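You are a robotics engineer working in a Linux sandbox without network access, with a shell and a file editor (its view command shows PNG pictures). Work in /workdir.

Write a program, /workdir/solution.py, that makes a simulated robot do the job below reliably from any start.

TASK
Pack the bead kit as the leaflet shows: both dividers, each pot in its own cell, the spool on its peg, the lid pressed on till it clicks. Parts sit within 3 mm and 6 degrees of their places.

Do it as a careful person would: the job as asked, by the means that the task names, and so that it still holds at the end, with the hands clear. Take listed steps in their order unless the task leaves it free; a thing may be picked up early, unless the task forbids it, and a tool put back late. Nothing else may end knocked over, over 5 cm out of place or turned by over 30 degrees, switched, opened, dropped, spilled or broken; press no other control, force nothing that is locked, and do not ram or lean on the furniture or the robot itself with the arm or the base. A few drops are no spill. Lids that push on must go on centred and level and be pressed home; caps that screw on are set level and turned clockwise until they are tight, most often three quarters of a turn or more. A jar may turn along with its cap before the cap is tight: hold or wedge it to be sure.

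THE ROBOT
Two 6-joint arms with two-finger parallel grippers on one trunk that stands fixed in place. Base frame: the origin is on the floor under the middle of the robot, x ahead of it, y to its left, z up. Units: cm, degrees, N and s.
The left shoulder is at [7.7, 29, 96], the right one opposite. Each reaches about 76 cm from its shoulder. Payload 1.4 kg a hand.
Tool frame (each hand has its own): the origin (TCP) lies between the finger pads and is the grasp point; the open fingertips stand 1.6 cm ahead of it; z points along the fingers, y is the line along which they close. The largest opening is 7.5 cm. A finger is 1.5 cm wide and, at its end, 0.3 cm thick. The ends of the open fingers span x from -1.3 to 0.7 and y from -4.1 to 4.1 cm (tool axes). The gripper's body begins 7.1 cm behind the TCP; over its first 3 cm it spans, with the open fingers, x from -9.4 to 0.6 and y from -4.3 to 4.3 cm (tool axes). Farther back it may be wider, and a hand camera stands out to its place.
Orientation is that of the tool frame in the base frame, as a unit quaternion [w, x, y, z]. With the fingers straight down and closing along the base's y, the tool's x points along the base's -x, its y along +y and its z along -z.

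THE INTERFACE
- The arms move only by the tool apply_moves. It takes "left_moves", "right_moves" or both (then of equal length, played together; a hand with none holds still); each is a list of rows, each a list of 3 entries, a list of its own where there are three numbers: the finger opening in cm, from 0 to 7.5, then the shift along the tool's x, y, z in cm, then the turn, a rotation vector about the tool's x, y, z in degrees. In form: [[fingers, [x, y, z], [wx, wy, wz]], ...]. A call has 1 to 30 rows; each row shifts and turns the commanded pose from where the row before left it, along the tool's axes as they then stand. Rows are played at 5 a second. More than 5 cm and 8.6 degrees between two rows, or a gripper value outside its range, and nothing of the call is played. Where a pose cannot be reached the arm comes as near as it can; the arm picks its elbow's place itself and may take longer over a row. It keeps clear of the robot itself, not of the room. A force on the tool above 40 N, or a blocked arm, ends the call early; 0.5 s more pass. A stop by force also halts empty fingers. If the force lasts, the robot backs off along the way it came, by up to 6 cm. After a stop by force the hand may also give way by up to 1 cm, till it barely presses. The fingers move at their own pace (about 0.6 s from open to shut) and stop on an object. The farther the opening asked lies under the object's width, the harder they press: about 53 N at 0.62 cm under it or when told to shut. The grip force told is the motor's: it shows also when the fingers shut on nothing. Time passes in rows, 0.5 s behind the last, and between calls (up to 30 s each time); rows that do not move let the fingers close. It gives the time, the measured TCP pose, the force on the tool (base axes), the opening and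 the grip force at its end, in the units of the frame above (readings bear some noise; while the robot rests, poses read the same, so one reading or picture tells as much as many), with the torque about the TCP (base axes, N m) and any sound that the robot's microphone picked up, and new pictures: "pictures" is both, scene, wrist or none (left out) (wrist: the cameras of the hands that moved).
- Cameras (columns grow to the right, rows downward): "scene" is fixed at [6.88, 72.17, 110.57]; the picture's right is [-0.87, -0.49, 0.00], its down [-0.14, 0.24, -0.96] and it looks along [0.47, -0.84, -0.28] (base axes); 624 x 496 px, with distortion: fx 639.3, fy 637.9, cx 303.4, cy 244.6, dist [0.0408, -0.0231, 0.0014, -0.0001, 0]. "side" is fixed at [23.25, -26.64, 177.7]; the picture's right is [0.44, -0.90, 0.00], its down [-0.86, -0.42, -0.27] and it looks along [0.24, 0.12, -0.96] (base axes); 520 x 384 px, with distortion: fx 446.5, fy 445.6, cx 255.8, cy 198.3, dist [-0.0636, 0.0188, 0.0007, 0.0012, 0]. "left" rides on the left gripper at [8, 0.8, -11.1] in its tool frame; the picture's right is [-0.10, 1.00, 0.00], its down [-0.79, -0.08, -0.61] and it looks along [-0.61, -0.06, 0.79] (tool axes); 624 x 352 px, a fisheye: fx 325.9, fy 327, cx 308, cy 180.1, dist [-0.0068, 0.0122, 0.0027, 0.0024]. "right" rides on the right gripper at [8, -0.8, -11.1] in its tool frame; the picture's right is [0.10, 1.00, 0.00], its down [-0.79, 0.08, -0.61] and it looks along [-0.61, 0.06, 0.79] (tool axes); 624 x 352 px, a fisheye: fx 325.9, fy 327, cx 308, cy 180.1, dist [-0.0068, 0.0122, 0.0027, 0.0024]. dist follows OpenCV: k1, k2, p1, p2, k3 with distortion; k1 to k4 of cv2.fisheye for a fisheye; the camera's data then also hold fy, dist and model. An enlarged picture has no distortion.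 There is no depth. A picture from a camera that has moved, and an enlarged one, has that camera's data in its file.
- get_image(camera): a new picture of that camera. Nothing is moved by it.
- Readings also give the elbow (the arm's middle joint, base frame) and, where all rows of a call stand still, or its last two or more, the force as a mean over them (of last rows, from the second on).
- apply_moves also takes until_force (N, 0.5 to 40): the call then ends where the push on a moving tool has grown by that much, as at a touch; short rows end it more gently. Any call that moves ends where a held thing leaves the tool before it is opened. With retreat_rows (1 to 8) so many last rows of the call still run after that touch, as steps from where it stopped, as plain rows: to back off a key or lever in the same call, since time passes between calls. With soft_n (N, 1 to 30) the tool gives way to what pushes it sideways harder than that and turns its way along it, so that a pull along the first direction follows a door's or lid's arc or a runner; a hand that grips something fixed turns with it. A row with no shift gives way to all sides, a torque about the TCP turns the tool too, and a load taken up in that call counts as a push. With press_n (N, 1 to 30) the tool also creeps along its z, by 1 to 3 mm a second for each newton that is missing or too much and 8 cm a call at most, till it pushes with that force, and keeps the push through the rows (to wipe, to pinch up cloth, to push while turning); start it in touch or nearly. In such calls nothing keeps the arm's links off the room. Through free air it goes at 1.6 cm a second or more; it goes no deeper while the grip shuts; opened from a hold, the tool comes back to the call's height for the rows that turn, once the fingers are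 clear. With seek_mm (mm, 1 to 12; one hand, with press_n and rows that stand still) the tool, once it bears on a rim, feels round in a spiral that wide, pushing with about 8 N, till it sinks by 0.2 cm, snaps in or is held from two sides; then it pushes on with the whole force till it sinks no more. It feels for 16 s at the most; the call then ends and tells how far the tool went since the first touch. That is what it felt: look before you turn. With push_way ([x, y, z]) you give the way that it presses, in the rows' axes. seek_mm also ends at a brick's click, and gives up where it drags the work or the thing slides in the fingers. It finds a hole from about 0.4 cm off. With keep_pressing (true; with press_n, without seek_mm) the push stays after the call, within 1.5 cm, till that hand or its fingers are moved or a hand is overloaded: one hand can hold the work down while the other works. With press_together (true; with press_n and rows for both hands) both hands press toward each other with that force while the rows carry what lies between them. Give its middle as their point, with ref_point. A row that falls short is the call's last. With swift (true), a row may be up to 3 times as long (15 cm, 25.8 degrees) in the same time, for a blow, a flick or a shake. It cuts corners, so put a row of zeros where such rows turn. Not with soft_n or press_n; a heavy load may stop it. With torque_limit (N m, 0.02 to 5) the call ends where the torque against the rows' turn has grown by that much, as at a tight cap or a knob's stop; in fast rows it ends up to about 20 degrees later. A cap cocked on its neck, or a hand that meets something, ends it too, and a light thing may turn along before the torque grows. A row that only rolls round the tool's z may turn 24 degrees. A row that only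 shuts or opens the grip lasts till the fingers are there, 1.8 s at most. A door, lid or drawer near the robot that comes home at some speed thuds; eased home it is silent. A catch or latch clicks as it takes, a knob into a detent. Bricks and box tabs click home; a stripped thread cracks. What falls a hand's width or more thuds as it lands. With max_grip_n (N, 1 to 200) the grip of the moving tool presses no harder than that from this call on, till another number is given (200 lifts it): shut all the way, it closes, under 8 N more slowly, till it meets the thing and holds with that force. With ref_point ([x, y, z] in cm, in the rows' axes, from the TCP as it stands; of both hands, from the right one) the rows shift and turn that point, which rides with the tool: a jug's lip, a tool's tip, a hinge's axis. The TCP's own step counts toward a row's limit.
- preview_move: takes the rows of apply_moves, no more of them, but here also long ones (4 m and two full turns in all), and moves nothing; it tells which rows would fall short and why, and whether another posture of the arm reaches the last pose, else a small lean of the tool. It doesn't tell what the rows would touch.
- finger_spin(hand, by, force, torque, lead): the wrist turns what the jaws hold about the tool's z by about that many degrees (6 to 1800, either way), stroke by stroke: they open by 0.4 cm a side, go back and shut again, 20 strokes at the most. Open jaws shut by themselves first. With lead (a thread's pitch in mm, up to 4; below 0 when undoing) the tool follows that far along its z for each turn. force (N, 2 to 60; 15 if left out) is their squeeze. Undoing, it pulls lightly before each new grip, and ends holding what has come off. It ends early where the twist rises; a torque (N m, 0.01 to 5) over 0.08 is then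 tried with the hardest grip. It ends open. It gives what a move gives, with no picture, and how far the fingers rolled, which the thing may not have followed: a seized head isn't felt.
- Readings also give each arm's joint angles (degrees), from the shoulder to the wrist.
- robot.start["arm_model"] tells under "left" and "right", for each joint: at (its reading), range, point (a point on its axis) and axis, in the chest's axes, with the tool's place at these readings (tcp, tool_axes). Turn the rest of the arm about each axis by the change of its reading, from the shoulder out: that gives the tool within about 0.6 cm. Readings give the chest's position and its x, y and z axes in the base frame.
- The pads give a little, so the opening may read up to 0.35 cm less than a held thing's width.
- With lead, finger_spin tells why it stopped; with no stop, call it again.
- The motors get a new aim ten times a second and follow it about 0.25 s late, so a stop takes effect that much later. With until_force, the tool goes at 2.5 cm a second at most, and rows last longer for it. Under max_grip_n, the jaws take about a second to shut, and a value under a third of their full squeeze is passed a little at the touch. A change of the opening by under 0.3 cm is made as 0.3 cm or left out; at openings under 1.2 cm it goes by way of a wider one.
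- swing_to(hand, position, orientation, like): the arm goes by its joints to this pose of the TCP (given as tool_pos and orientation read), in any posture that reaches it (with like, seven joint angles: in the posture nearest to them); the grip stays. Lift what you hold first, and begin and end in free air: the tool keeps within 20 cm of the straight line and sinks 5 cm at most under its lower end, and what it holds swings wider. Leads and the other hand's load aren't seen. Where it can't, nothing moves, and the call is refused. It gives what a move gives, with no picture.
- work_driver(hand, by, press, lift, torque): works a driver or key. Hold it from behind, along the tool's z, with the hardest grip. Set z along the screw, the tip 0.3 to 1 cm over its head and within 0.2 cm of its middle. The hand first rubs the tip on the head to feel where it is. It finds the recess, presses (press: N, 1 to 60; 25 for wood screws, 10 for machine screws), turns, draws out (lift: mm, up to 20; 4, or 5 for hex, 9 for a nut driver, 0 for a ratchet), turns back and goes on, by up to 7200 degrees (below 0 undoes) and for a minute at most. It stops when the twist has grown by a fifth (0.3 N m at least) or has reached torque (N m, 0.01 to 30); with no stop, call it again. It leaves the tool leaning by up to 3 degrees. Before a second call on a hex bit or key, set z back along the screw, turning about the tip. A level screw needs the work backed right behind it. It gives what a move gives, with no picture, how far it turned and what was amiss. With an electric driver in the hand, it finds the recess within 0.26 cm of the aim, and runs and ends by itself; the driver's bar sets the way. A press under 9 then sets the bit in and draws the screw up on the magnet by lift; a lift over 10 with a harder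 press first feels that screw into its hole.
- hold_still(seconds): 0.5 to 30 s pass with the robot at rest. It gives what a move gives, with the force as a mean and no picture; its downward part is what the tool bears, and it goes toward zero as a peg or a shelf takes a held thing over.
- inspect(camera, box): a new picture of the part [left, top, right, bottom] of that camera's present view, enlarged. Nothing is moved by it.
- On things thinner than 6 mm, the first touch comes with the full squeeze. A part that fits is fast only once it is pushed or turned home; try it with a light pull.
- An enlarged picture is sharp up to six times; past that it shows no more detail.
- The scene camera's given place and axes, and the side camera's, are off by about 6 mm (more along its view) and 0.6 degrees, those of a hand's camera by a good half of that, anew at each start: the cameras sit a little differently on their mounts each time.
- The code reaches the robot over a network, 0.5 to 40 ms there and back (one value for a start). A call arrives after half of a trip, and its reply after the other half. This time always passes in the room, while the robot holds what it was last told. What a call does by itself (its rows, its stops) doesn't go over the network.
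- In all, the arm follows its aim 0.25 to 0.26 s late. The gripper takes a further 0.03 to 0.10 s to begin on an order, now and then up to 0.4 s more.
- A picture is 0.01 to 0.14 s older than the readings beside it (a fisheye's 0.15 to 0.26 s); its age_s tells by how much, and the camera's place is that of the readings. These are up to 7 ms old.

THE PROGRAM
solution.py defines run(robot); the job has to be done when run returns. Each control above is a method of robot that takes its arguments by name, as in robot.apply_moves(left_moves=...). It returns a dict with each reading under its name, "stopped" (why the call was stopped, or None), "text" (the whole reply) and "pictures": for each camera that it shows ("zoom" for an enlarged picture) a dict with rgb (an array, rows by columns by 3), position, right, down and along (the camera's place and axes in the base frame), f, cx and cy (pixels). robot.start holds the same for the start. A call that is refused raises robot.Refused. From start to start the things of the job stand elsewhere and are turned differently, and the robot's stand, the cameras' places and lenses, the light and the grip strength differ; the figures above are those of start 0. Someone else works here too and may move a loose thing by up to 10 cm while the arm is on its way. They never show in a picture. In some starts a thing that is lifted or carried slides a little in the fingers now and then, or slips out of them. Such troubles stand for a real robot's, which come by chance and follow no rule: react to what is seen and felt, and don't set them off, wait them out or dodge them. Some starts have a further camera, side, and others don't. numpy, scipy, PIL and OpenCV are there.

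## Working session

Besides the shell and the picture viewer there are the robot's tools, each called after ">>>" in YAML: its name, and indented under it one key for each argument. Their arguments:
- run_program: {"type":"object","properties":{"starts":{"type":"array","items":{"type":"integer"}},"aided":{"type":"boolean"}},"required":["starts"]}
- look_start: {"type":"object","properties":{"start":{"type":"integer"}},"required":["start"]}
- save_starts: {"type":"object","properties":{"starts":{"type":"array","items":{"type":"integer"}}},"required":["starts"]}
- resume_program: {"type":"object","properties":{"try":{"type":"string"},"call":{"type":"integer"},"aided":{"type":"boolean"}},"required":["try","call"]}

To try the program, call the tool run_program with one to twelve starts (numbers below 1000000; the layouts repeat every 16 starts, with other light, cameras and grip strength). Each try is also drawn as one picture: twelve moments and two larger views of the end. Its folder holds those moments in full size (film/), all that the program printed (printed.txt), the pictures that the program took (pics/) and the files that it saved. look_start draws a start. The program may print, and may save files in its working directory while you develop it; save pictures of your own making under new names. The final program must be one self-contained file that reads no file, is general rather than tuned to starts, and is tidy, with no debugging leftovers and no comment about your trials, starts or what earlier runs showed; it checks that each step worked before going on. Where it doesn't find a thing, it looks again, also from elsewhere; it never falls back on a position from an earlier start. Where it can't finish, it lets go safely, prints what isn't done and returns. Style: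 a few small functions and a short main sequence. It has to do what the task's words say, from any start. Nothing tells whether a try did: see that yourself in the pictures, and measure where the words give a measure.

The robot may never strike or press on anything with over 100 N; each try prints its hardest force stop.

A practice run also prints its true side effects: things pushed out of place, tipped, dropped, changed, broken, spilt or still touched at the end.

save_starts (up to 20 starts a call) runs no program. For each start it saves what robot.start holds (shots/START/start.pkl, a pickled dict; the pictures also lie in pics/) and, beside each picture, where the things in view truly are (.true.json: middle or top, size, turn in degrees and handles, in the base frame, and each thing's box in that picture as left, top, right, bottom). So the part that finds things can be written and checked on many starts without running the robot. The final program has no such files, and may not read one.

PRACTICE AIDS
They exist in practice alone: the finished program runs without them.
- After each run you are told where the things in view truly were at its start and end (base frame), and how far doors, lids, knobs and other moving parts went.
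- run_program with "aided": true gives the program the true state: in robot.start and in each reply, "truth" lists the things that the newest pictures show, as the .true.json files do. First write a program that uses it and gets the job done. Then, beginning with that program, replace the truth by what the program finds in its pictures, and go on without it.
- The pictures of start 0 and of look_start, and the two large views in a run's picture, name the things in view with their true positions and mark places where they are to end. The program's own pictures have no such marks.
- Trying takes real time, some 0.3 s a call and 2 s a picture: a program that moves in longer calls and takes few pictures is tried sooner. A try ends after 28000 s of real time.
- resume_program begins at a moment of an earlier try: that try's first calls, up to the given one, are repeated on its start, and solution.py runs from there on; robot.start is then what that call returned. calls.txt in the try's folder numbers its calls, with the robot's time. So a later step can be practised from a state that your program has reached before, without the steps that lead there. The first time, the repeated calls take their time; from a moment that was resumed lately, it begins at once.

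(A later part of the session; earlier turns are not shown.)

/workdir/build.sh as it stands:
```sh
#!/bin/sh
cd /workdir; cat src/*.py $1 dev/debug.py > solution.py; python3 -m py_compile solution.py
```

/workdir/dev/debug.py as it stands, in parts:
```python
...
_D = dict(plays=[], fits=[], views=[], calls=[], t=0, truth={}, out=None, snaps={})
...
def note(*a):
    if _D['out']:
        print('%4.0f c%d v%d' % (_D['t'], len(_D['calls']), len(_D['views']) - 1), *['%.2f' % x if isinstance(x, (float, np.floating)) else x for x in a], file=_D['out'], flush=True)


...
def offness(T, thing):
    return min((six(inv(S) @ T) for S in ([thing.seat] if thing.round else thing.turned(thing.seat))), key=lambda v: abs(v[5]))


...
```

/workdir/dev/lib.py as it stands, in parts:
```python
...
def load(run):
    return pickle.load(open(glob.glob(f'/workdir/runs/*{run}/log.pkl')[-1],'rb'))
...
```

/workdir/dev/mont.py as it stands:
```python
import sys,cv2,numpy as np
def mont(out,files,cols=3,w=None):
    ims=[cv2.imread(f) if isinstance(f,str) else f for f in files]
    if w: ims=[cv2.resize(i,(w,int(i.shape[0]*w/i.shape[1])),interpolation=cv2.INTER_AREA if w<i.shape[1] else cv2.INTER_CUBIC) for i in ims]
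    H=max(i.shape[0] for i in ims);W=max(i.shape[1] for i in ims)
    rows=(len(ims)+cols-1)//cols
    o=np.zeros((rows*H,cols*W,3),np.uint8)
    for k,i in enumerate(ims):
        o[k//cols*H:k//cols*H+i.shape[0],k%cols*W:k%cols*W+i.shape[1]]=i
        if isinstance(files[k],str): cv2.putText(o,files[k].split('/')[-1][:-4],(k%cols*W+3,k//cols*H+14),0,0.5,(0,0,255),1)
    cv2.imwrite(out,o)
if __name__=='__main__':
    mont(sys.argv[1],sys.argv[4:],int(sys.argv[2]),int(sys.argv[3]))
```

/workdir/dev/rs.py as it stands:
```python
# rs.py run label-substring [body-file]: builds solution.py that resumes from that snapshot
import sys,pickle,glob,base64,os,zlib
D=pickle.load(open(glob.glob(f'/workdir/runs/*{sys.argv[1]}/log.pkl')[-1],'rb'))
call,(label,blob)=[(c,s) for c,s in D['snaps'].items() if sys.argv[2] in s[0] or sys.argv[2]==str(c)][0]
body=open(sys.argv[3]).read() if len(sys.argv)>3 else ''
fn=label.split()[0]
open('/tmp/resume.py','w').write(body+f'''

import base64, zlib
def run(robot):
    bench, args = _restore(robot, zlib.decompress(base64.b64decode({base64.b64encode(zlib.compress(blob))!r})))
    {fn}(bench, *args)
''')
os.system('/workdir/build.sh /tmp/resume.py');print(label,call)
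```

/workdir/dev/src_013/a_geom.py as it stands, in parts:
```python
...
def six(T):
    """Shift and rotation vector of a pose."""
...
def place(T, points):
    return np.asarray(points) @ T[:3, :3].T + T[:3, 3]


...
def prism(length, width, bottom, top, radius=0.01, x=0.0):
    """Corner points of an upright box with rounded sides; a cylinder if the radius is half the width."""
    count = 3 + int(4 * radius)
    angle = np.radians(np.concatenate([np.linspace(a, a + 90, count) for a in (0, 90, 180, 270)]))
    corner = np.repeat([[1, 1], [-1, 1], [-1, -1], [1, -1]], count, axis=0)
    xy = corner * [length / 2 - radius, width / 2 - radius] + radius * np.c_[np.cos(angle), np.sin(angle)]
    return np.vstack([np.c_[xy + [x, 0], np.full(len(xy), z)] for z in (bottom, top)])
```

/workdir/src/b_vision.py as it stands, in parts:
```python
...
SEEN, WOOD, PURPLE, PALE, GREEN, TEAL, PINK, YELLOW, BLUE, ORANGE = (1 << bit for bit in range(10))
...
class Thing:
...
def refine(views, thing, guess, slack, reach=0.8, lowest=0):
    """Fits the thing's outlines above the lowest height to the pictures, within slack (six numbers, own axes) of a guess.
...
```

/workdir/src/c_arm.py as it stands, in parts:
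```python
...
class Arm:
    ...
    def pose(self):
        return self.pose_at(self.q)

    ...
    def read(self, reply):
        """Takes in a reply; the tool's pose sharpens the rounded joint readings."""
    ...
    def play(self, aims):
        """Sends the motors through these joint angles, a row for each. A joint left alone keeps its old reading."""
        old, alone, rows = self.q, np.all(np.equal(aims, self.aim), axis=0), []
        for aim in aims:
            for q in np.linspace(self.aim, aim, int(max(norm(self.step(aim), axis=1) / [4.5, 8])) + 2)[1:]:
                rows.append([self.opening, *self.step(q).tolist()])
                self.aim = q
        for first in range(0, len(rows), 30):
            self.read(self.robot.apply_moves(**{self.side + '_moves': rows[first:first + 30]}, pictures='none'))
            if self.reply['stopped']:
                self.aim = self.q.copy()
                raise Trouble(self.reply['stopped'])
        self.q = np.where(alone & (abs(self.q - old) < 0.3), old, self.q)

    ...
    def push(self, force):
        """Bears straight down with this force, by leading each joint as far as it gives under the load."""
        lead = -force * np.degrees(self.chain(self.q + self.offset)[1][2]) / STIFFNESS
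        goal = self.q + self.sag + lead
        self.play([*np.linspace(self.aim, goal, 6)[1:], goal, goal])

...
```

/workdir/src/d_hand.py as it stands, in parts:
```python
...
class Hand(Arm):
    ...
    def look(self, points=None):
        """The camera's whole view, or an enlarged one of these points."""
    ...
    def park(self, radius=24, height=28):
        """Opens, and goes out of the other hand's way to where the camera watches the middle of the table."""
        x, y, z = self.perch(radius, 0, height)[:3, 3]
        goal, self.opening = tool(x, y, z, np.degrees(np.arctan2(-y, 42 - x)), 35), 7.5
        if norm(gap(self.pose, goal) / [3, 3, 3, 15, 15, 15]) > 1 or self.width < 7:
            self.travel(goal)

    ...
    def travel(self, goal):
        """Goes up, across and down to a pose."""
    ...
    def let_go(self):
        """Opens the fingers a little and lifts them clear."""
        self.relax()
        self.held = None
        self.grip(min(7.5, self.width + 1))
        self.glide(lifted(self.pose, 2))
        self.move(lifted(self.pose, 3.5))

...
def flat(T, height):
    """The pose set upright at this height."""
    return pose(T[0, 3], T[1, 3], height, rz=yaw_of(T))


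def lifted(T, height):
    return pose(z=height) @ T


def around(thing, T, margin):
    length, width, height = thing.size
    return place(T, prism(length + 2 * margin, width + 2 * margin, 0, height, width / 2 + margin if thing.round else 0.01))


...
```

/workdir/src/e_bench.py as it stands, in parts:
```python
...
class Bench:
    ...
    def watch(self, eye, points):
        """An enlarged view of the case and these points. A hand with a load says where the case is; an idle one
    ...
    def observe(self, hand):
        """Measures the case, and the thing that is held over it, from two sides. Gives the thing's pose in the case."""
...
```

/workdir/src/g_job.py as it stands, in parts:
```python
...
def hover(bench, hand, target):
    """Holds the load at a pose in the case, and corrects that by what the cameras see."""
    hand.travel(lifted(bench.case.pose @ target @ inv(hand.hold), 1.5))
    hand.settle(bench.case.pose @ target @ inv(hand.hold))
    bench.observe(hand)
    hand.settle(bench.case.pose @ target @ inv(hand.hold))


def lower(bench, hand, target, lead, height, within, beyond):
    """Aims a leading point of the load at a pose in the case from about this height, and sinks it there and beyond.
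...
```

```bash
cd /workdir && cat dev/lib.py dev/sv.py dev/x_zoom.py dev/raw.py dev/u6.py dev/y2.py; ls dev
```

```text
import sys,glob,json,pickle,time,os;sys.path.insert(0,'/workdir/dev')
for f in sorted(glob.glob('/workdir/src/*.py')): exec(compile(open(f).read(),f,'exec'))
from mont import mont
np.set_printoptions(precision=2,suppress=True,linewidth=200,floatmode='fixed',sign=' ')
PAL=np.uint8([[120,120,120],[0,0,0],[200,60,150],[255,255,255],[0,200,0],[130,130,0],[180,100,255],[0,255,255],[255,120,0],[0,120,255]])
def campose(p):
    T=np.eye(4);T[:3,:3]=cv2.Rodrigues(cv2.Rodrigues(np.array([p['right'],p['down'],p['along']]).T)[0])[0];T[:3,3]=p['position'];return T
def bgr(v): return np.clip(v.rgb[:,:,::-1],0,255).astype(np.uint8).copy()
PAL=np.uint8([[120,120,120],[0,0,0],[70,110,140],[200,60,150],[255,255,255],[0,200,0],[130,130,0],[180,100,255],[0,255,255],[255,120,0],[0,120,255]])
NAMES={'purple bead case':'case','pink bead pot':'pink pot','yellow bead pot':'yellow pot','blue bead pot':'blue pot','orange bead pot':'orange pot','elastic cord spool':'spool','clear case lid':'lid','long divider':'long divider','short divider':'short divider'}
def truths(l): return {NAMES[t['name']]:pose(*t['centre'][:2],t['foot_top_z'][0],rz=t['yaw']) for t in l if t['name'] in NAMES}
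def layout(s): return truths(sum((json.load(open(f))['things'] for f in glob.glob(f'/workdir/shots/{s%16}/pics/*.true.json')),[]))
def kit():
    c,d,p,s,l=make_kit();return {t.name:t for t in [c,*d,*p,s,l]}
def draw(v,thing,T,im=None,col=(0,0,255)):
    im=bgr(v) if im is None else im
    for *c,pts in thing.shapes:
        X,N=outline(v,T,pts)
        for a in v.pixels(place(T,X)):
            if np.abs(a).max()<3000: cv2.circle(im,tuple(np.round(a*8).astype(int).tolist()),6,col,-1,cv2.LINE_AA,3)
    return im
def note(*a): print(*['%.2f' % x if isinstance(x, (float, np.floating)) else x for x in a])
def load(run):
    return pickle.load(open(glob.glob(f'/workdir/runs/*{run}/log.pkl')[-1],'rb'))
def view(D,i):
    d=D['views'][i];p=dict(d['pic']);p['rgb']=cv2.imdecode(p['rgb'],1);v=View(p,d['camera'],d['gains']);v.number=i;return v
def show(D,i,cls=False):
    v=view(D,i);im=paint(v) if cls else bgr(v);K=kit();best={}
    for f in D['fits']:
        if f['view']==i and f['support']>=best.get(f['name'],f)['support']: best[f['name']]=f
    for f in best.values(): v.camera=f.get('camera',v.camera);draw(v,K[f['name']],f['T'],im)
    cv2.putText(im,'v%d '%i+' '.join('%s %.2f'%(f['name'][:5],f['support']) for f in best.values()),(5,im.shape[0]-10),0,.9,(0,255,255),2);return im
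def reading(D,i):
    "last reply with joint readings before view i, and the side of the view"
    k=D['views'][i]['call'];side=D['calls'][k-1][1]['camera']
    while 'left_joint angles' not in D['calls'][k-1][2]: k-=1
    return D['calls'][k-1][2],side

def paint(v):
    im=np.zeros(v.rgb.shape,np.uint8)
    for bit,c in((SEEN,(120,120,120)),(WOOD,(70,110,140)),(PURPLE,(200,60,150)),(PALE,(255,255,255)),(GREEN,(0,200,0)),(TEAL,(130,130,0)),(PINK,(180,100,255)),(YELLOW,(0,255,255)),(BLUE,(255,120,0)),(ORANGE,(0,120,255))): im[v.colours&bit>0]=c
    im[v.colours&(PALE|PURPLE)==PALE|PURPLE]=(255,190,230)
    return im
def drawfit(v,thing,T,im):
    for a,b,corners in thing.shapes:
        P,N=outline(v,T,corners);px=v.pixels(place(T,P));o=find_edges(v,px,N,4,a,b)
        vis=v.shows(px[:,None]+N[:,None]*[[-2],[4]],a|b).all(1)
        for p,d,k in zip(px,o,vis):
            col=(0,255,0) if abs(d)<1.3 else (0,255,255) if np.isfinite(d) else (0,0,255) if k else (255,0,0)
            if np.abs(p).max()<3000: cv2.circle(im,tuple(np.round(p*8).astype(int).tolist()),9,col,-1,cv2.LINE_AA,3)
    return im
def sheet(ims,w=470):
    H=max(i.shape[0]*w//i.shape[1] for i in ims);ims=[cv2.resize(i,(w,i.shape[0]*w//i.shape[1]),interpolation=cv2.INTER_AREA if i.shape[1]>w else cv2.INTER_CUBIC) for i in ims]
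    mont('/workdir/dev/a.png',[cv2.copyMakeBorder(i,0,H-i.shape[0],0,0,0) for i in ims],min(len(ims),max(1,1900//w)),w)
def label(im,t): cv2.putText(im,t,(5,im.shape[0]-10),0,.9,(0,255,255),2);return im
# sv.py run views... [c] [wN] : montage of views with fits
from lib import *
a=sys.argv[1:];cls='c' in a;w=[int(x[1:]) for x in a if x[0]=='w'] or [400];ims=[]
for x in a:
    if 'start' in x: D=load(x)
    elif x[0].isdigit():
        r=[int(k) for k in x.split('-')]
        for i in range(r[0],min(r[-1]+1,len(D['views']))):
            ims.append(show(D,i))
            if cls: ims.append(show(D,i,True))
H=max(i.shape[0] for i in ims);ims=[cv2.copyMakeBorder(i,0,H-i.shape[0],0,0,0) for i in ims]
mont('/workdir/dev/a.png',ims,min(len(ims),max(1,1900//w[0])),w[0])
# x_zoom.py run view:name:x,y,z:half ... crops about a point in the fitted thing's frame
from lib import *
ims=[];K=kit()
for x in sys.argv[1:]:
    if 'start' in x: D=load(x);continue
    i,n,p,h=x.split(':');i=int(i);f=[f for f in D['fits'] if f['view']==i and f['name'].startswith(n)][-1];v=view(D,i);v.camera=f['camera']
    c=v.pixels(place(f['T'],[list(map(float,p.split(',')))]))[0];k=230/(float(h)*v.scale(f['T']))
    raw=np.float32(cv2.imdecode(D['views'][i]['pic']['rgb'],1))*D['views'][i]['gains']*1.3
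    ims.append(label(cv2.warpAffine(np.clip(raw[:,:,::-1],0,255).astype(np.uint8),np.array([[k,0,230-k*c[0]],[0,k,230-k*c[1]]]),(460,460),flags=cv2.INTER_CUBIC),'v%d'%i))
sheet(ims,460)
# raw.py run view:x0,y0,size ... [gG] [wN]  (coordinates in 470-wide terms)
from lib import *
a=sys.argv[1:];w=[int(x[1:]) for x in a if x[0]=='w'] or [620];g=[float(x[1:]) for x in a if x[0]=='g'] or [1];ims=[]
for x in a:
    if 'start' in x: D=load(x)
    elif ':' in x:
        i,b=x.split(':');i=int(i);raw=np.float32(cv2.imdecode(D['views'][i]['pic']['rgb'],1))*D['views'][i]['gains']*g[0]
        x0,y0,s=[float(k)*raw.shape[1]/470 for k in b.split(',')];k=w[0]/s
        im=cv2.warpAffine(np.clip(raw[:,:,::-1],0,255).astype(np.uint8),np.array([[k,0,-k*x0],[0,k,-k*y0]]),(w[0],w[0]),flags=cv2.INTER_CUBIC)
        cv2.putText(im,'v%d'%i,(5,20),0,.7,(0,255,255),2);ims.append(im)
mont('/workdir/dev/a.png',ims,min(len(ims),1900//w[0]),w[0])
import lib
from lib import *
class R: pass
lib.note=lambda *a:0
def desc(w):
    if w is None: return 'NONE'
    h,a,b,hold,wd=w;qa=h.solve(a@inv(hold))[0];qb=h.solve(b@inv(hold))[0]
    return '%s p%d e%d/%d r%d/%d'%(h.side[0],round(np.degrees(np.arccos(-hold[2,2]))),qa[2],qb[2],qa[5],qb[5])
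def fshift(B,t,targets):
    w=plan(B,t,targets,range(0,61,10));o.append('[%s %s ->%s]'%(t.name[:3],desc(w),six(w[2])[[0,1,5]].round().astype(int).tolist() if w else ''));t.pose=w[2]
lib.shift=fshift
lib.pick_up=lambda B,t,w:(o.append(t.name[:3]+' '+desc(w)),True)[1]
for s in map(int,sys.argv[1:]):
    r=R();r.start=pickle.load(open('/workdir/shots/%d/start.pkl'%s,'rb'));B=Bench(r);L=layout(s);t0=time.time()
    for t in (B.case,*B.loose): t.pose=L[t.name]
    B.rack.pose=pose(*np.mean([d.pose[:2,3] for d in B.dividers],0),74,rz=90);B.front=B.dividers[0].pose[0,3]-12;o=[]
    for h in B.hands:
        for v in ((0, 28, 5), (55, 22, -5), (-55, 21, 20)): viewpoint(h,B.case.pose[:3,3],*v)
    try:
      for t in (*B.dividers,*B.pots,B.spool,B.lid):
        if t in B.dividers: turn_case(B,t)
        fetch(B,t);B.packed.append(t)
    except Exception as e: o.append('ERR '+repr(e))
    print(s,'%.0fs'%(time.time()-t0),' | '.join(o),flush=True)
from lib import *
class R: pass
r=R();r.start=pickle.load(open('/workdir/shots/3/start.pkl','rb'));B=Bench(r);h=B.hands[0]
print(h.low,h.high)
T=tool(52,30,94,np.degrees(np.arctan2(-30,-10)),35);print('old B',h.solve(T))
for c in ((42,2),(37,-3),(46,7),(44,-6)):
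  for turn in (-80,-65,-50,-25,0,15,30):
    o=[]
    for d,p in ((36,35),(32,25)):
        T=pose(*c,77)@tool(0,0,0,h.bearing(c)+turn,p)@pose(0.26*d-8,0,11.1-0.97*d);q,m=h.solve(T)
        o.append('%s q%s %.1f'%(T[:3,3].round().astype(int),q.round().astype(int),m))
    print(c,turn,*o)
D.pkl
F.pkl
S.pkl
a.png
arm.py
b.png
base.py
crop.py
debug.py
e_job_old.py
fake.py
fr.py
fr2.py
kin.py
l1.py
lg.sh
lib.py
mont.py
raw.py
rs.py
sheet_left.png
sheet_right.png
sheet_scene.png
sheet_side.png
src_013
src_old
sv.py
t1.py
t10.py
t11.py
t2.py
t3.py
t4.py
t5.py
t6.py
t7.py
t8.py
t9.py
tab.py
u1.py
u10.py
u2.py
u3.py
u4.py
u5.py
u6.py
u7.py
u8.py
u9.py
v1.py
v2.py
v3.py
vis.py
w0.py
w1.py
w2.py
w3.py
w4.py
w5.py
w6.py
w7.py
x1.py
x2.py
x3.py
x_zoom.py
y1.py
y2.py
y3.py
```

```bash
cd /workdir/dev && python3 sv.py 016_start19 0 1 2 19 20 21 w620; cat ../runs/016_start19/printed.txt | cut -c1-400 | tail -30
```

```text
n.py", line 1054, in see_lid
    views.append(bench.watch(other, around(lid, hand.load, 0.8)))
                 ~~~~~~~~~~~^^^^^^^^^^^^^^^^^^^^^^^^^^^^^^^^^^^^
  File "solution.py", line 722, in watch
    raise Trouble('the case is not where it was')
<run_path>.Trouble: the case is not where it was
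```

View /workdir/dev/a.png

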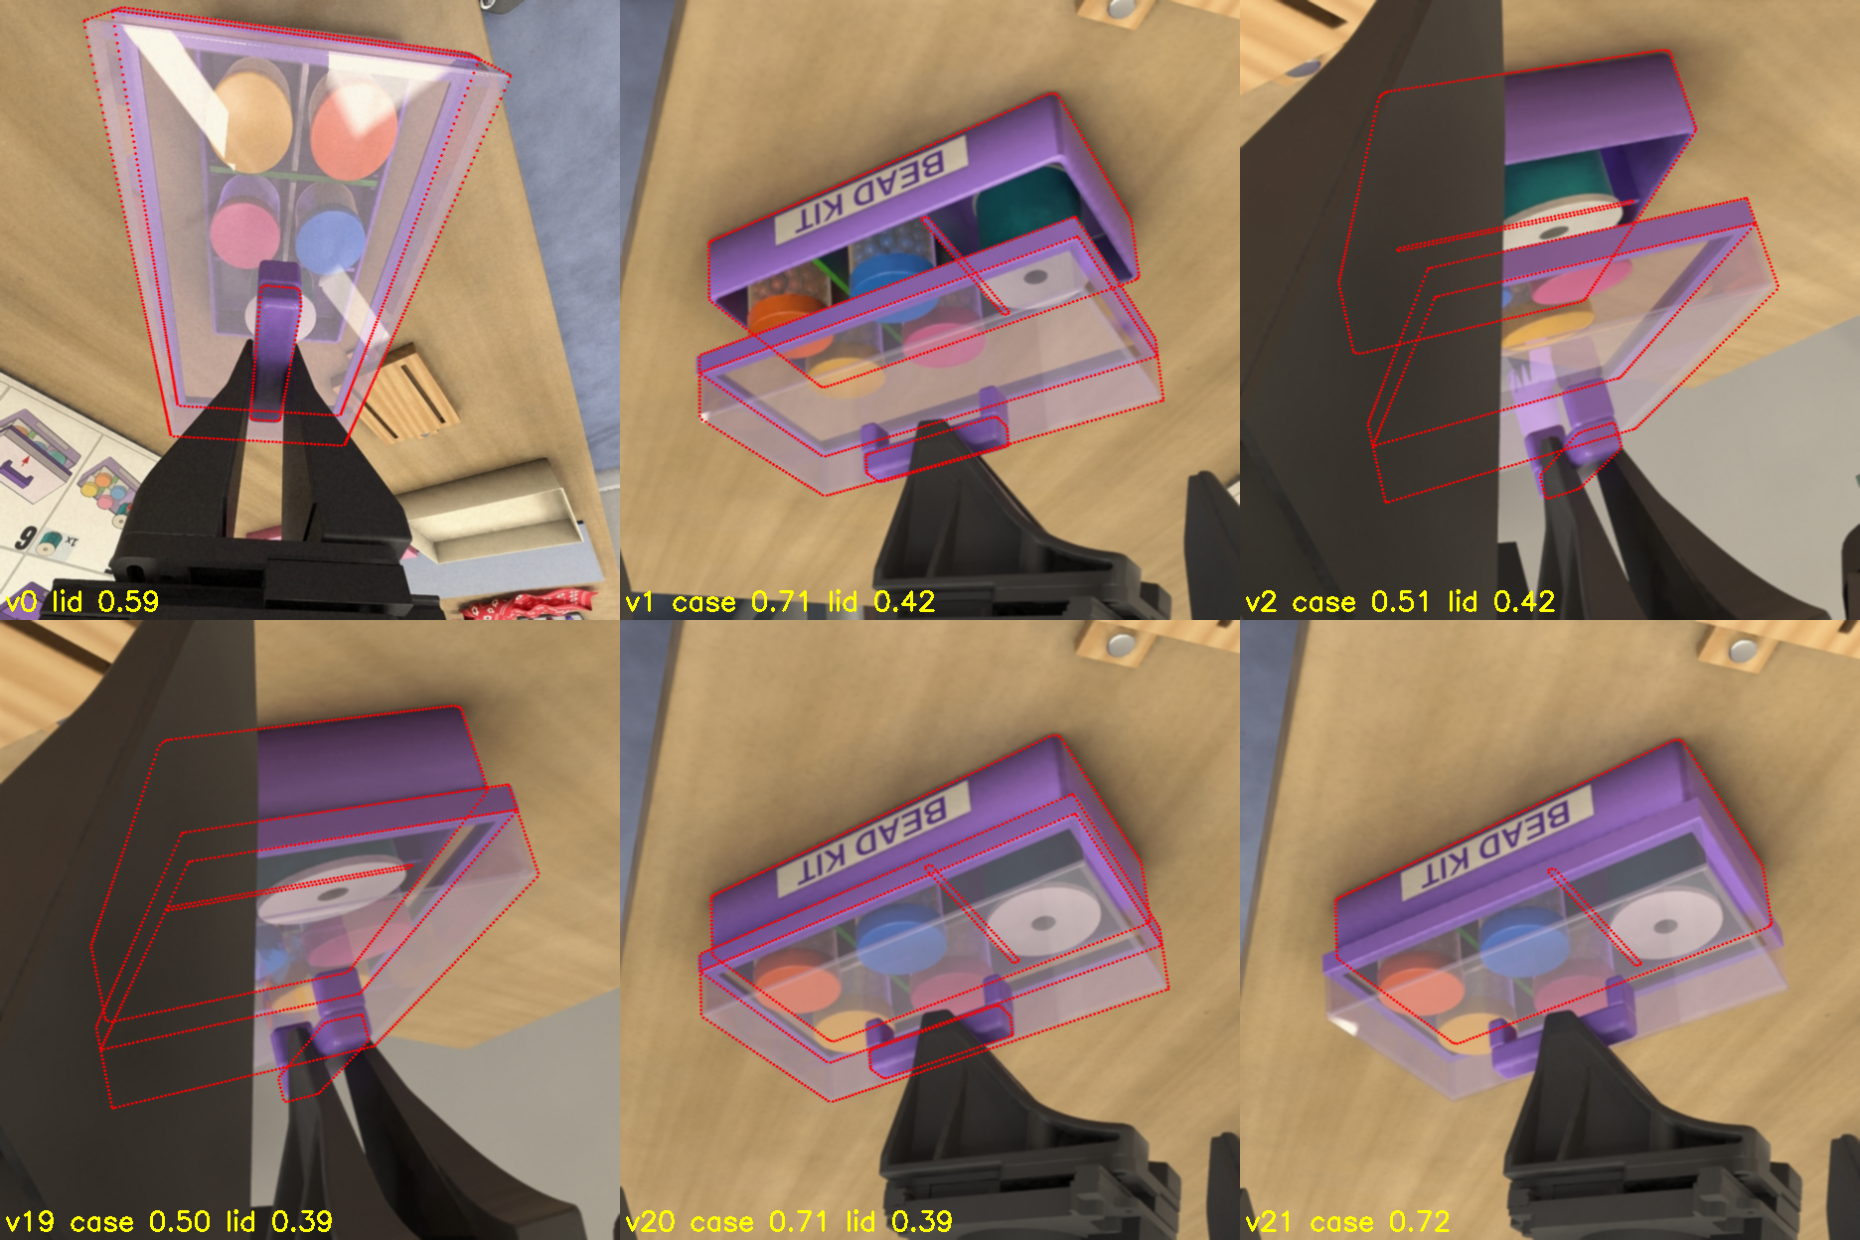

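View /workdir/runs/016_start19/film.png

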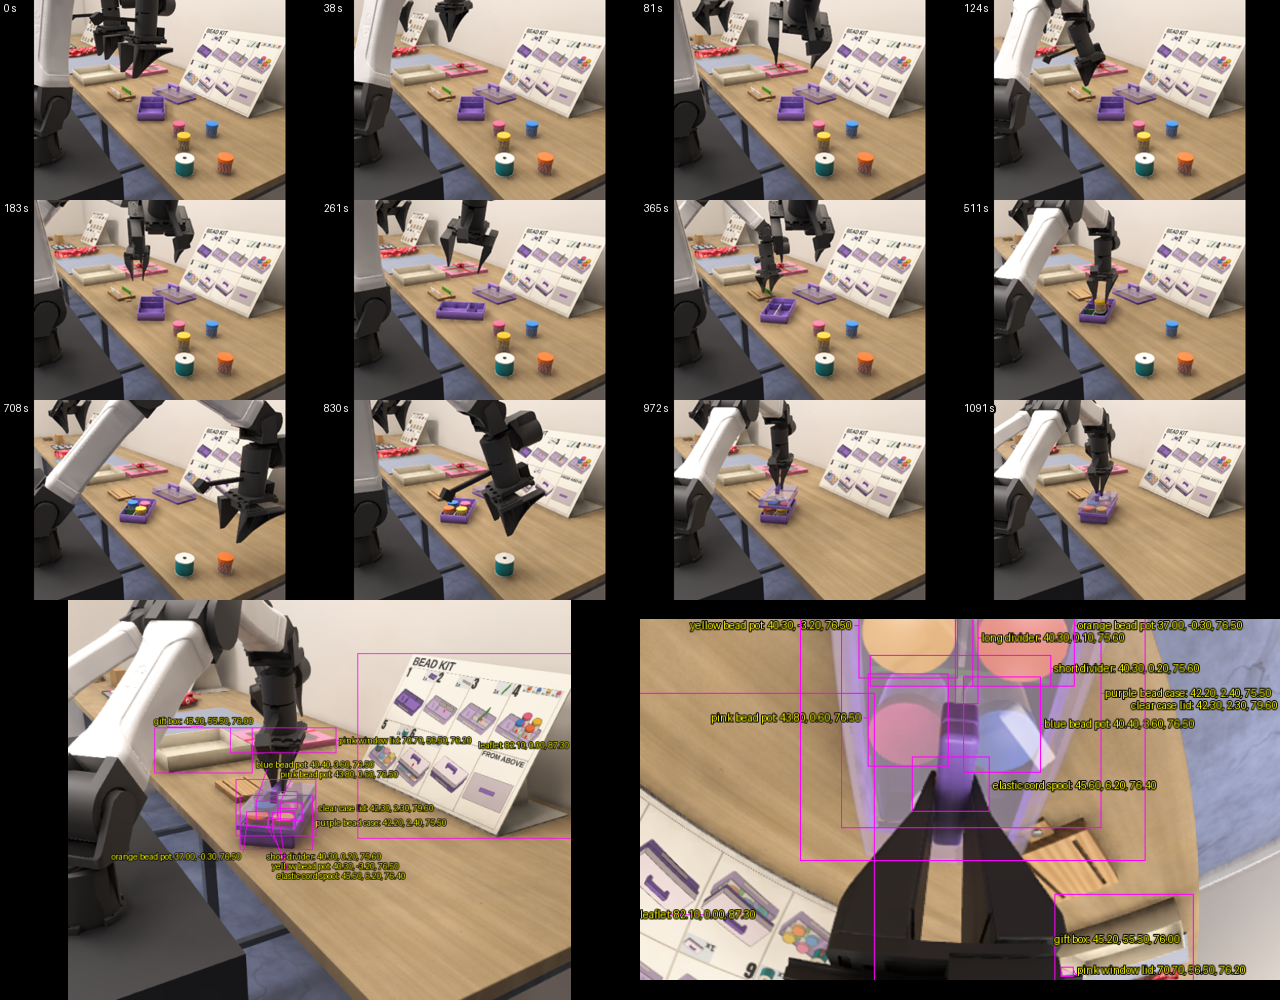

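```bash
cd /workdir/dev && cat > pl.py <<'E'
# pl.py run first last : plays
from lib import *
D=load(sys.argv[1])
for p in D['plays']:
    if int(sys.argv[2])<=p['call']<=int(sys.argv[3]) and (len(sys.argv)<5 or p['side'][0]==sys.argv[4]):
        print('c%d'%p['call'],p['side'][0],p['by'][:6].ljust(6),'dq',p['q']-p['q0'],'first',p['aims'][0]-p['q0']-p['sag'],'end',p['aims'][-1]-p['q']-p['sag'])
E
python3 pl.py 016_start19 1 80 r | cut -c1-190
```

```text
c1 r move   dq [-0.05 -3.08 -5.01  8.98 -0.01 -0.00] first [-0.01 -1.84 -1.74  2.78  0.03  0.02] end [ 0.05 -1.15 -0.27  0.54  0.01  0.00]
c2 r move   dq [ 20.34  21.73 -40.19  15.29  -4.15 -24.79] first [ 0.90 -0.62 -1.10  0.79 -0.12 -0.67] end [ 0.33  1.00 -0.47  0.21 -0.37 -0.34]
c4 r move   dq [-0.00  0.20  3.08 -3.23 -0.65 -0.31] first [ 0.16  0.81  1.22 -1.61 -0.82 -0.47] end [-0.01  0.47 -0.26 -0.18 -0.62 -0.29]
c5 r settle dq [-0.03  1.01  2.12 -3.27 -0.62 -0.19] first [-0.01  0.74  0.98 -1.69 -0.62 -0.29] end [ 0.02  0.05  0.02  0.10  0.00 -0.10]
c9 r settle dq [ 0.96  1.68 -1.81  1.11  0.99  0.39] first [ 0.41  0.47 -0.82  0.56  0.36  0.17] end [-0.15 -0.76  0.16 -0.03 -0.27 -0.00]
c10 r glide  dq [-0.36 -0.47  3.67 -4.69 -0.39 -0.12] first [-0.17 -0.84  1.11 -1.35 -0.47 -0.04] end [ 0.04 -0.62  0.36 -0.58 -0.31  0.05]
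c11 r tap_wr dq [ 0.11  0.02  0.01 -0.11  0.10  0.02] first [ 0.00  0.00  0.00 -1.02 -1.28  0.00] end [-0.11 -0.02 -0.01 -0.05 -0.40 -0.02]
c12 r tap_wr dq [ 0.00  0.00  0.00  0.00 -0.45  0.00] first [-0.11 -0.02 -0.01 -0.05 -1.67 -0.02] end [-0.11 -0.02 -0.01 -0.05  0.05 -0.02]
c17 r tap_wr dq [ 0.06 -0.01 -0.12  0.19  1.06  0.00] first [ 0.00  0.00  0.00  0.00  2.07  0.00] end [-0.06  0.01  0.12 -0.19 -0.32 -0.00]
c18 r tap_wr dq [ 0.00  0.00  0.00 -0.20 -0.64  0.00] first [-0.06  0.01  0.12 -1.27 -1.33 -0.00] end [-0.06  0.01  0.12 -0.08  0.31 -0.00]
c19 r tap_wr dq [ 0.00  0.00  0.00  0.00  0.51  0.00] first [-0.06  0.01  0.12 -0.08  1.16 -0.00] end [-0.06  0.01  0.12 -0.08 -0.20 -0.00]
c20 r tap_wr dq [ 0.00  0.00  0.00  0.00 -0.17  0.00] first [-0.06  0.01  0.12 -0.08 -0.81 -0.00] end [-0.06  0.01  0.12 -0.08 -0.03 -0.00]
c24 r tap_wr dq [-0.11 -0.05 -0.35  0.39  0.81  1.02] first [ 0.00  0.00  0.00  0.00  1.97  2.37] end [ 0.11  0.05  0.35 -0.39 -0.13 -0.12]
c25 r tap_wr dq [ 0.00  0.00 -0.31  0.23  0.00  0.00] first [ 0.11  0.05  0.35 -1.55 -0.13 -0.12] end [ 0.11  0.05  0.66 -0.67 -0.13 -0.12]
c26 r tap_wr dq [ 0.00  0.00  0.00 -0.24  0.00  0.00] first [ 0.11  0.05  0.66 -2.16 -0.13 -0.12] end [ 0.11  0.05  0.66 -0.44 -0.13 -0.12]
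c27 r tap_wr dq [ 0.00  0.00  0.00 -0.38  0.00  0.00] first [ 0.11  0.05  0.66 -1.74 -0.13 -0.12] end [ 0.11  0.05  0.66 -0.06 -0.13 -0.12]
c32 r glide  dq [ 0.23  0.05  0.89  0.42 -0.27 -0.74] first [ 0.27  0.82  0.72  0.41  0.00 -0.78] end [ 0.15  0.91  0.04  0.09  0.27 -0.37]
c33 r tap_wr dq [-0.06 -0.06  0.24 -0.76  0.47  0.02] first [ 0.00  0.00  0.00 -1.82  1.29  0.00] end [ 0.06  0.06 -0.24  0.17 -0.17 -0.02]
c34 r tap_wr dq [ 0.00  0.00  0.00  0.13 -0.31  0.00] first [ 0.06  0.06 -0.24  1.05 -0.91 -0.02] end [ 0.06  0.06 -0.24  0.04  0.14 -0.02]
c38 r tap_wr dq [-0.15 -0.14 -0.05  0.30 -0.53 -0.39] first [ 0.00  0.00  0.00 -1.11 -1.33 -1.17] end [ 0.15  0.14  0.05 -0.50  0.21  0.15]
c39 r tap_wr dq [ 0.00  0.00  0.00 -0.20  0.19  0.00] first [ 0.15  0.14  0.05 -1.85  0.98  0.15] end [ 0.15  0.14  0.05 -0.30  0.02  0.15]
c40 r tap_wr dq [ 0.00  0.00  0.00 -0.47  0.00  0.00] first [ 0.15  0.14  0.05 -1.49  0.02  0.15] end [ 0.15  0.14  0.05  0.17  0.02  0.15]
c41 r tap_wr dq [ 0.00  0.00  0.00  0.76  0.00  0.00] first [ 0.15  0.14  0.05  1.10  0.02  0.15] end [ 0.15  0.14  0.05 -0.59  0.02  0.15]
c42 r tap_wr dq [ 0.00  0.00  0.00 -0.28  0.00  0.00] first [ 0.15  0.14  0.05 -1.72  0.02  0.15] end [ 0.15  0.14  0.05 -0.31  0.02  0.15]
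c43 r tap_wr dq [ 0.00  0.00  0.00 -0.00  0.00  0.00] first [ 0.15  0.14  0.05 -1.21  0.02  0.15] end [ 0.15  0.14  0.05 -0.31  0.02  0.15]
c44 r tap_wr dq [ 0.00  0.00  0.00 -0.30  0.00  0.00] first [ 0.15  0.14  0.05 -1.41  0.02  0.15] end [ 0.15  0.14  0.05 -0.01  0.02  0.15]
c49 r tap_wr dq [ 0.07 -0.02 -0.08  0.59  0.52  0.69] first [ 0.00  0.00  0.00  1.32  1.39  1.71] end [-0.07  0.02  0.08 -0.28 -0.16 -0.16]
c50 r tap_wr dq [ 0.00  0.00  0.00  0.01 -0.61  0.00] first [-0.07  0.02  0.08 -1.10 -1.05 -0.16] end [-0.07  0.02  0.08 -0.29  0.45 -0.16]
c51 r tap_wr dq [ 0.00  0.00  0.00 -0.24  0.49  0.00] first [-0.07  0.02  0.08 -1.32  1.41 -0.16] end [-0.07  0.02  0.08 -0.05 -0.04 -0.16]
c55 r tap_wr dq [-0.11 -0.03 -0.13  0.13  0.00  0.80] first [ 0.00  0.00  0.00  0.00  0.00  1.93] end [ 0.11  0.03  0.13 -0.13 -0.00 -0.14]
c56 r tap_wr dq [ 0.00  0.00  0.00  0.00  0.00  0.00] first [ 0.11  0.03  0.13 -1.22 -0.00 -0.14] end [ 0.11  0.03  0.13 -0.26 -0.00 -0.14]
c57 r tap_wr dq [ 0.00  0.00  0.00 -0.41  0.00  0.00] first [ 0.11  0.03  0.13 -1.42 -0.00 -0.14] end [ 0.11  0.03  0.13  0.14 -0.00 -0.14]
c58 r tap_wr dq [ 0.00  0.00  0.40  0.31  0.00  0.00] first [ 0.11  0.03  0.13  1.06 -0.00 -0.14] end [ 0.11  0.03 -0.27 -0.17 -0.00 -0.14]
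c59 r tap_wr dq [ 0.00  0.00 -0.31 -0.03  0.00  0.00] first [ 0.11  0.03 -0.27 -0.96 -0.00 -0.14] end [ 0.11  0.03  0.04 -0.14 -0.00 -0.14]
c64 r tap_wr dq [-0.06 -0.02  0.12 -0.36 -0.14 -0.81] first [ 0.00  0.00  0.00 -1.00  0.00 -1.45] end [ 0.06  0.02 -0.12  0.22  0.14  0.42]
c65 r tap_wr dq [ 0.00  0.00  0.00  0.40  0.00  0.38] first [ 0.06  0.02 -0.12  1.00  0.14  1.36] end [ 0.06  0.02 -0.12 -0.18  0.14  0.04]
c66 r tap_wr dq [ 0.00  0.00  0.00 -0.18  0.00  0.00] first [ 0.06  0.02 -0.12 -0.77  0.14  0.04] end [ 0.06  0.02 -0.12  0.00  0.14  0.04]
c70 r sink   dq [ 0.00  1.30  0.00  0.00  0.00  0.00] first [ 0.06  1.45 -0.12  0.00  0.14  0.04] end [ 0.06  1.65 -0.12  0.00  0.14  0.04]
c75 r push   dq [-0.07  0.10 -0.01 -0.15 -0.41  0.00] first [ 0.05  1.64  0.08  0.00  0.09  0.03] end [ 0.07  1.51  0.89  0.16  0.34  0.01]
c76 r push   dq [ 0.01  0.13  0.23 -0.28 -0.43  0.04] first [ 0.05  1.85  1.06  0.13  0.25  0.01] end [-0.01  3.10  1.52  0.30  0.34 -0.03]
```

```bash
cd /workdir && for s in 19 17 21; do grep CHECK runs/015_start$s/out.txt | tail -5 | cut -c1-120; tail -8 runs/015_start$s/out.txt | cut -c1-200; done; ls runs/016_start19/pics | head -40
```

```text
 891 c626 v226 CHECK blue pot [-0.07  0.02  0.03  0.01 -0.02 -0.00] 0.86
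 891 c626 v226 CHECK pink pot [-0.11  0.12  0.03 -0.02 -0.01 -0.00] 0.89
 891 c626 v226 CHECK orange pot [-0.05 -0.08  0.02 -0.01 -0.00 -0.00] 0.96
 891 c626 v226 CHECK yellow pot [-0.15  0.01  0.02 -0.01 -0.00  0.00] 0.91
 891 c626 v226 CHECK spool [ 0.03 -0.01  0.00  0.04 -0.02 -0.00] 0.78
 914 c638 v229 sight lid [ 64.45  11.03  73.68  -0.12  -0.14 -88.50] moved [ 0.06  0.23  0.01] score 0.44 support 0.56
 919 c640 v229 gripped 6.34 [-0.64 -0.20 -0.24  0.18 -0.86 -0.03] q [  18.40   62.75   58.70   22.90  103.82   18.47]
 932 c647 v229 set down [ 0.01 -0.02 -0.85  0.07 -0.43 -0.07]
 938 c651 v229 plan lid 1.21 ('right', array([ 41.80,   0.47,  46.81]), 'pitch', 10)
 955 c657 v230 sight lid [ 40.45 -17.06  73.38   0.07  -0.05   0.58] moved [-0.01 -0.07 -0.23] score 0.73 support 0.66
 960 c659 v230 gripped 1.33 [ 0.18  0.01  0.06  0.01  0.48  0.06] q [  23.95   31.78  105.89   25.46   94.72   20.19]
 963 c661 v230 SNAP put_on 
 963 c661 v230 end
 771 c490 v163 CHECK pink pot [-0.11  0.10  0.02  0.00 -0.04 -0.00] 0.91
 771 c490 v163 CHECK yellow pot [-0.10  0.07  0.03  0.01 -0.00 -0.00] 0.51
 771 c490 v163 CHECK blue pot [ 0.11 -0.00  0.02  0.04 -0.01  0.00] 0.81
 771 c490 v163 CHECK orange pot [-0.06  0.02  0.02  0.01 -0.02  0.00] 0.98
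 771 c490 v163 CHECK spool [ 0.05 -0.00 -0.00  0.05 -0.01  0.00] 0.87
 771 c490 v163 CHECK orange pot [-0.06  0.02  0.02  0.01 -0.02  0.00] 0.98
 771 c490 v163 CHECK spool [ 0.05 -0.00 -0.00  0.05 -0.01  0.00] 0.87
 771 c490 v163 SNAP pack lid
 771 c490 v163 plan lid 3.06 ('left', array([  38.19,    2.62, -135.54]), 'pitch', 10)
 780 c494 v164 sight lid [  55.09   26.83   73.33   -0.01    0.27 -106.53] moved [-0.11  0.43 -0.81] score 0.69 support 0.64
 785 c496 v164 gripped 6.32 [ 0.10 -0.01 -0.10 -0.06  0.11 -0.07] q [  4.93  59.56  57.16  54.78  86.72 -12.66]
 788 c498 v164 SNAP put_on 
 788 c498 v164 end
 829 c520 v170 CHECK pink pot [-0.19  0.02  0.03  0.00 -0.03  0.00] 0.92
 829 c520 v170 CHECK blue pot [-0.19  0.02  0.03  0.02 -0.02 -0.00] 0.85
 829 c520 v170 CHECK orange pot [-0.04 -0.01  0.05  0.01 -0.02 -0.00] 0.95
 829 c520 v170 CHECK yellow pot [-0.02 -0.07  0.05 -0.01 -0.01 -0.00] 0.89
 829 c520 v170 CHECK spool [ 0.01  0.10 -0.01  0.03  0.02 -0.00] 0.78
 838 c523 v171 sight lid [  68.75   39.66   73.66   -0.05    0.03 -106.97] moved [ 1.15  0.46 -0.02] score 0.51 support 0.61
 844 c525 v171 gripped 6.33 [ 0.43  0.14  0.36  0.19  0.24 -0.20] q [-12.63  71.45  38.87  30.31  72.40 -23.18]
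 858 c532 v171 set down [-0.01  0.12 -0.09  0.64 -0.37 -0.05]
 863 c536 v171 plan lid 2.37 ('right', array([ 43.72,   5.27,  54.07]), 'pitch', 20)
 881 c543 v172 sight lid [ 43.83 -12.62  73.55  -0.06   0.15  -0.13] moved [-0.14 -0.43 -0.23] score 0.74 support 0.61
 886 c545 v172 gripped 1.32 [ 0.06  0.01  0.03 -0.12 -0.03  0.07] q [  26.49   34.14  102.64   19.22   97.12   26.44]
 889 c547 v172 SNAP put_on 
 889 c547 v172 end
718_zoom.json
718_zoom.png
722_zoom.json
722_zoom.png
724_zoom.json
724_zoom.png
730_zoom.json
730_zoom.png
732_zoom.json
732_zoom.png
737_zoom.json
737_zoom.png
739_zoom.json
739_zoom.png
745_zoom.json
745_zoom.png
747_zoom.json
747_zoom.png
751_zoom.json
751_zoom.png
754_zoom.json
754_zoom.png
763_zoom.json
763_zoom.png
765_zoom.json
765_zoom.png
769_zoom.json
769_zoom.png
771_zoom.json
771_zoom.png
778_zoom.json
778_zoom.png
780_zoom.json
780_zoom.png
784_zoom.json
784_zoom.png
786_zoom.json
786_zoom.png
789_zoom.json
789_zoom.png
```

```bash
cd /workdir && python3 - <<'E'
import re
s=open('src/c_arm.py').read()
s=s.replace("""        old, alone, rows = self.q, np.all(np.equal(aims, self.aim), axis=0), []
""","""        old, rows = self.q, []
        alone = np.all(np.equal(aims, self.aim) | np.isclose(aims, self.q + self.sag), axis=0)
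""").replace("alone & (abs(self.q - old) < 0.3)","alone & (abs(self.q - old) < 0.45)")
open('src/c_arm.py','w').write(s)
E
cat > dev/l2.py <<'E'

OFFS = {19: [(-.11,.12),(-.15,.01),(-.07,.02),(-.05,-.08),(.03,-.01)], 17: [(-.11,.1),(-.1,.07),(.11,0),(-.06,.02),(.05,0)], 21: [(-.19,.02),(-.02,-.07),(-.19,.02),(-.04,-.01),(.01,.1)]}[START]

def see_lid(bench, hand):
    lid, other = hand.held, bench.other(hand)
    tops = Thing('tops', (1, 1, 1), [], [(SEEN, SEEN, place(t.seat @ pose(*o), prism(d, d, t.size[2], t.size[2], d / 2))) for t, o, d in zip((*bench.pots, bench.spool), OFFS, (3.62, 3.62, 3.62, 3.62, 4.55))], [])
    points = around(lid, hand.load, 0.8)
    far = bench.watch(other, points)
    seen, support = refine([far], lid, hand.load, (1, 1, 1, 0.5, 0.5, 2), 1.0)
    rel0 = inv(bench.case.pose) @ seen
    own = hand.look(points)
    guess = flat(hand.load @ inv(rel0), bench.table)
    case, s1 = refine([own], tops, guess, (1, 1, 0.3, 0.3, 0.3, 2), 0.29)
    case, s1 = refine([own], tops, case, (1, 1, 0.3, 0.3, 0.3, 2), 0.29)
    far.camera = case @ inv(bench.case.pose) @ far.camera
    bench.case.pose = case
    alone = refine([own], lid, hand.load, (0.5, 0.3, 0.2, 1, 1, 2), 0.6)
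    seen, support = refine([own, far], lid, hand.load, (0.5, 0.5, 0.3, 1, 1, 2), 0.7)
    rel = inv(case) @ seen
    t = _D['truth']; c, l = t['case'], t['lid']
    true = inv(pose(*c['centre'][:2], c['centre'][2] - 1.5, rz=c['yaw'])) @ pose(*l['centre'][:2], l['centre'][2] - 2.7, rz=l['yaw'])
    note('LID', offness(rel, lid), 'true', offness(true, lid)[[0, 1, 2, 5]], l.get('tilt'), support, 'caps', s1)
    note('  far', offness(rel0, lid), 'own', offness(inv(case) @ alone[0], lid), 'change', six(inv(hand.load) @ seen))
    hand.hold = inv(hand.pose) @ seen
    return rel


def put_on(bench, hand, seat):
    lid = hand.held
    hand.travel(lifted(bench.case.pose @ seat @ inv(hand.hold), 6))
    seen, support = refine([hand.look(around(lid, hand.load, 0.8))], lid, hand.load, (0.5, 0.3, 0.2, 1, 1, 2), 0.6)
    note('hold', six(inv(hand.load) @ seen), support)
    hand.hold = inv(hand.pose) @ seen
    bench.observe = lambda hand: see_lid(bench, hand)
    for _ in range(2):
        hover(bench, hand, lifted(seat, 3.4))
        rel = lower(bench, hand, lifted(seat, 0.8), np.eye(4), 0.9, (0.15, 0.15, 0.25), 0.5)
        if rel[2, 3] < 2.8:
            break
    for force in (5, 10, 15, 20, 25, 30):
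        hand.push(force)
        note('PUSH', force, offness(inv(bench.case.pose) @ hand.load, lid), hand.reply[hand.side + '_contact_force'])
        if force in (5, 10, 20, 30):
            bench.observe(hand)
    hand.let_go()
    for h in bench.hands:
        h.park()
        h.look(around(bench.case, lifted(bench.case.pose, 2), 3))
E
(echo "START=19"; cat dev/l2.py) > /tmp/l2.py; python3 dev/rs.py 015_start19 put_on /tmp/l2.py
```

```text
put_on  661
```

>>> resume_program:
  try: "015_start19"
  call: 661
  aided: true

```text
start 19: the program ran to its end; ended at 1061 s after 99 calls; force stops 0; side effects: kit lid is still touched; picture: runs/017_start19/film.png
truly, at the start (base frame, cm): purple bead case middle [47.2, 1.9, 75.5], turned -122.0 degrees; long divider middle [41.7, 23.5, 75.8], turned -90.0 degrees; short divider middle [46.7, 23.5, 75.8], turned -90.0 degrees; pink bead pot middle [45.1, -18.5, 76.1], turned 68.0 degrees; yellow bead pot middle [42.0, -25.3, 76.1], turned 5.0 degrees; blue bead pot middle [53.7, -23.6, 76.1], turned 95.0 degrees; orange bead pot middle [44.3, -39.0, 76.1], turned -68.0 degrees; elastic cord spool middle [35.7, -34.4, 76.0], turned -3.0 degrees; clear case lid middle [63.0, 11.2, 76.7], turned 96.0 degrees
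truly, at the end (base frame, cm): purple bead case middle [42.1, 2.3, 75.5], turned -132.0 degrees; long divider middle [40.2, 0.1, 75.6], turned 48.0 degrees; short divider middle [40.2, 0.1, 75.6], turned -42.0 degrees; pink bead pot middle [43.7, 0.5, 76.5], turned 175.0 degrees; yellow bead pot middle [40.2, -3.3, 76.5], turned 55.0 degrees; blue bead pot middle [40.2, 3.5, 76.5], turned 96.0 degrees; orange bead pot middle [36.9, -0.2, 76.5], turned -53.0 degrees; elastic cord spool middle [45.5, 6.2, 76.4], turned 62.0 degrees; clear case lid middle [42.1, 2.3, 79.0], turned 48.0 degrees; leaflet middle [82.1, 0.0, 87.3], turned -90.0 degrees; gift box middle [45.2, 55.5, 76.0], turned -90.0 degrees
nd: see_lid(bench, hand)
                                 ~~~~~~~^^^^^^^^^^^^^
  File "solution.py", line 1058, in see_lid
    far = bench.watch(other, points)
  File "solution.py", line 723, in watch
    raise Trouble('the case is not where it was')
<run_path>.Trouble: the case is not where it was
```

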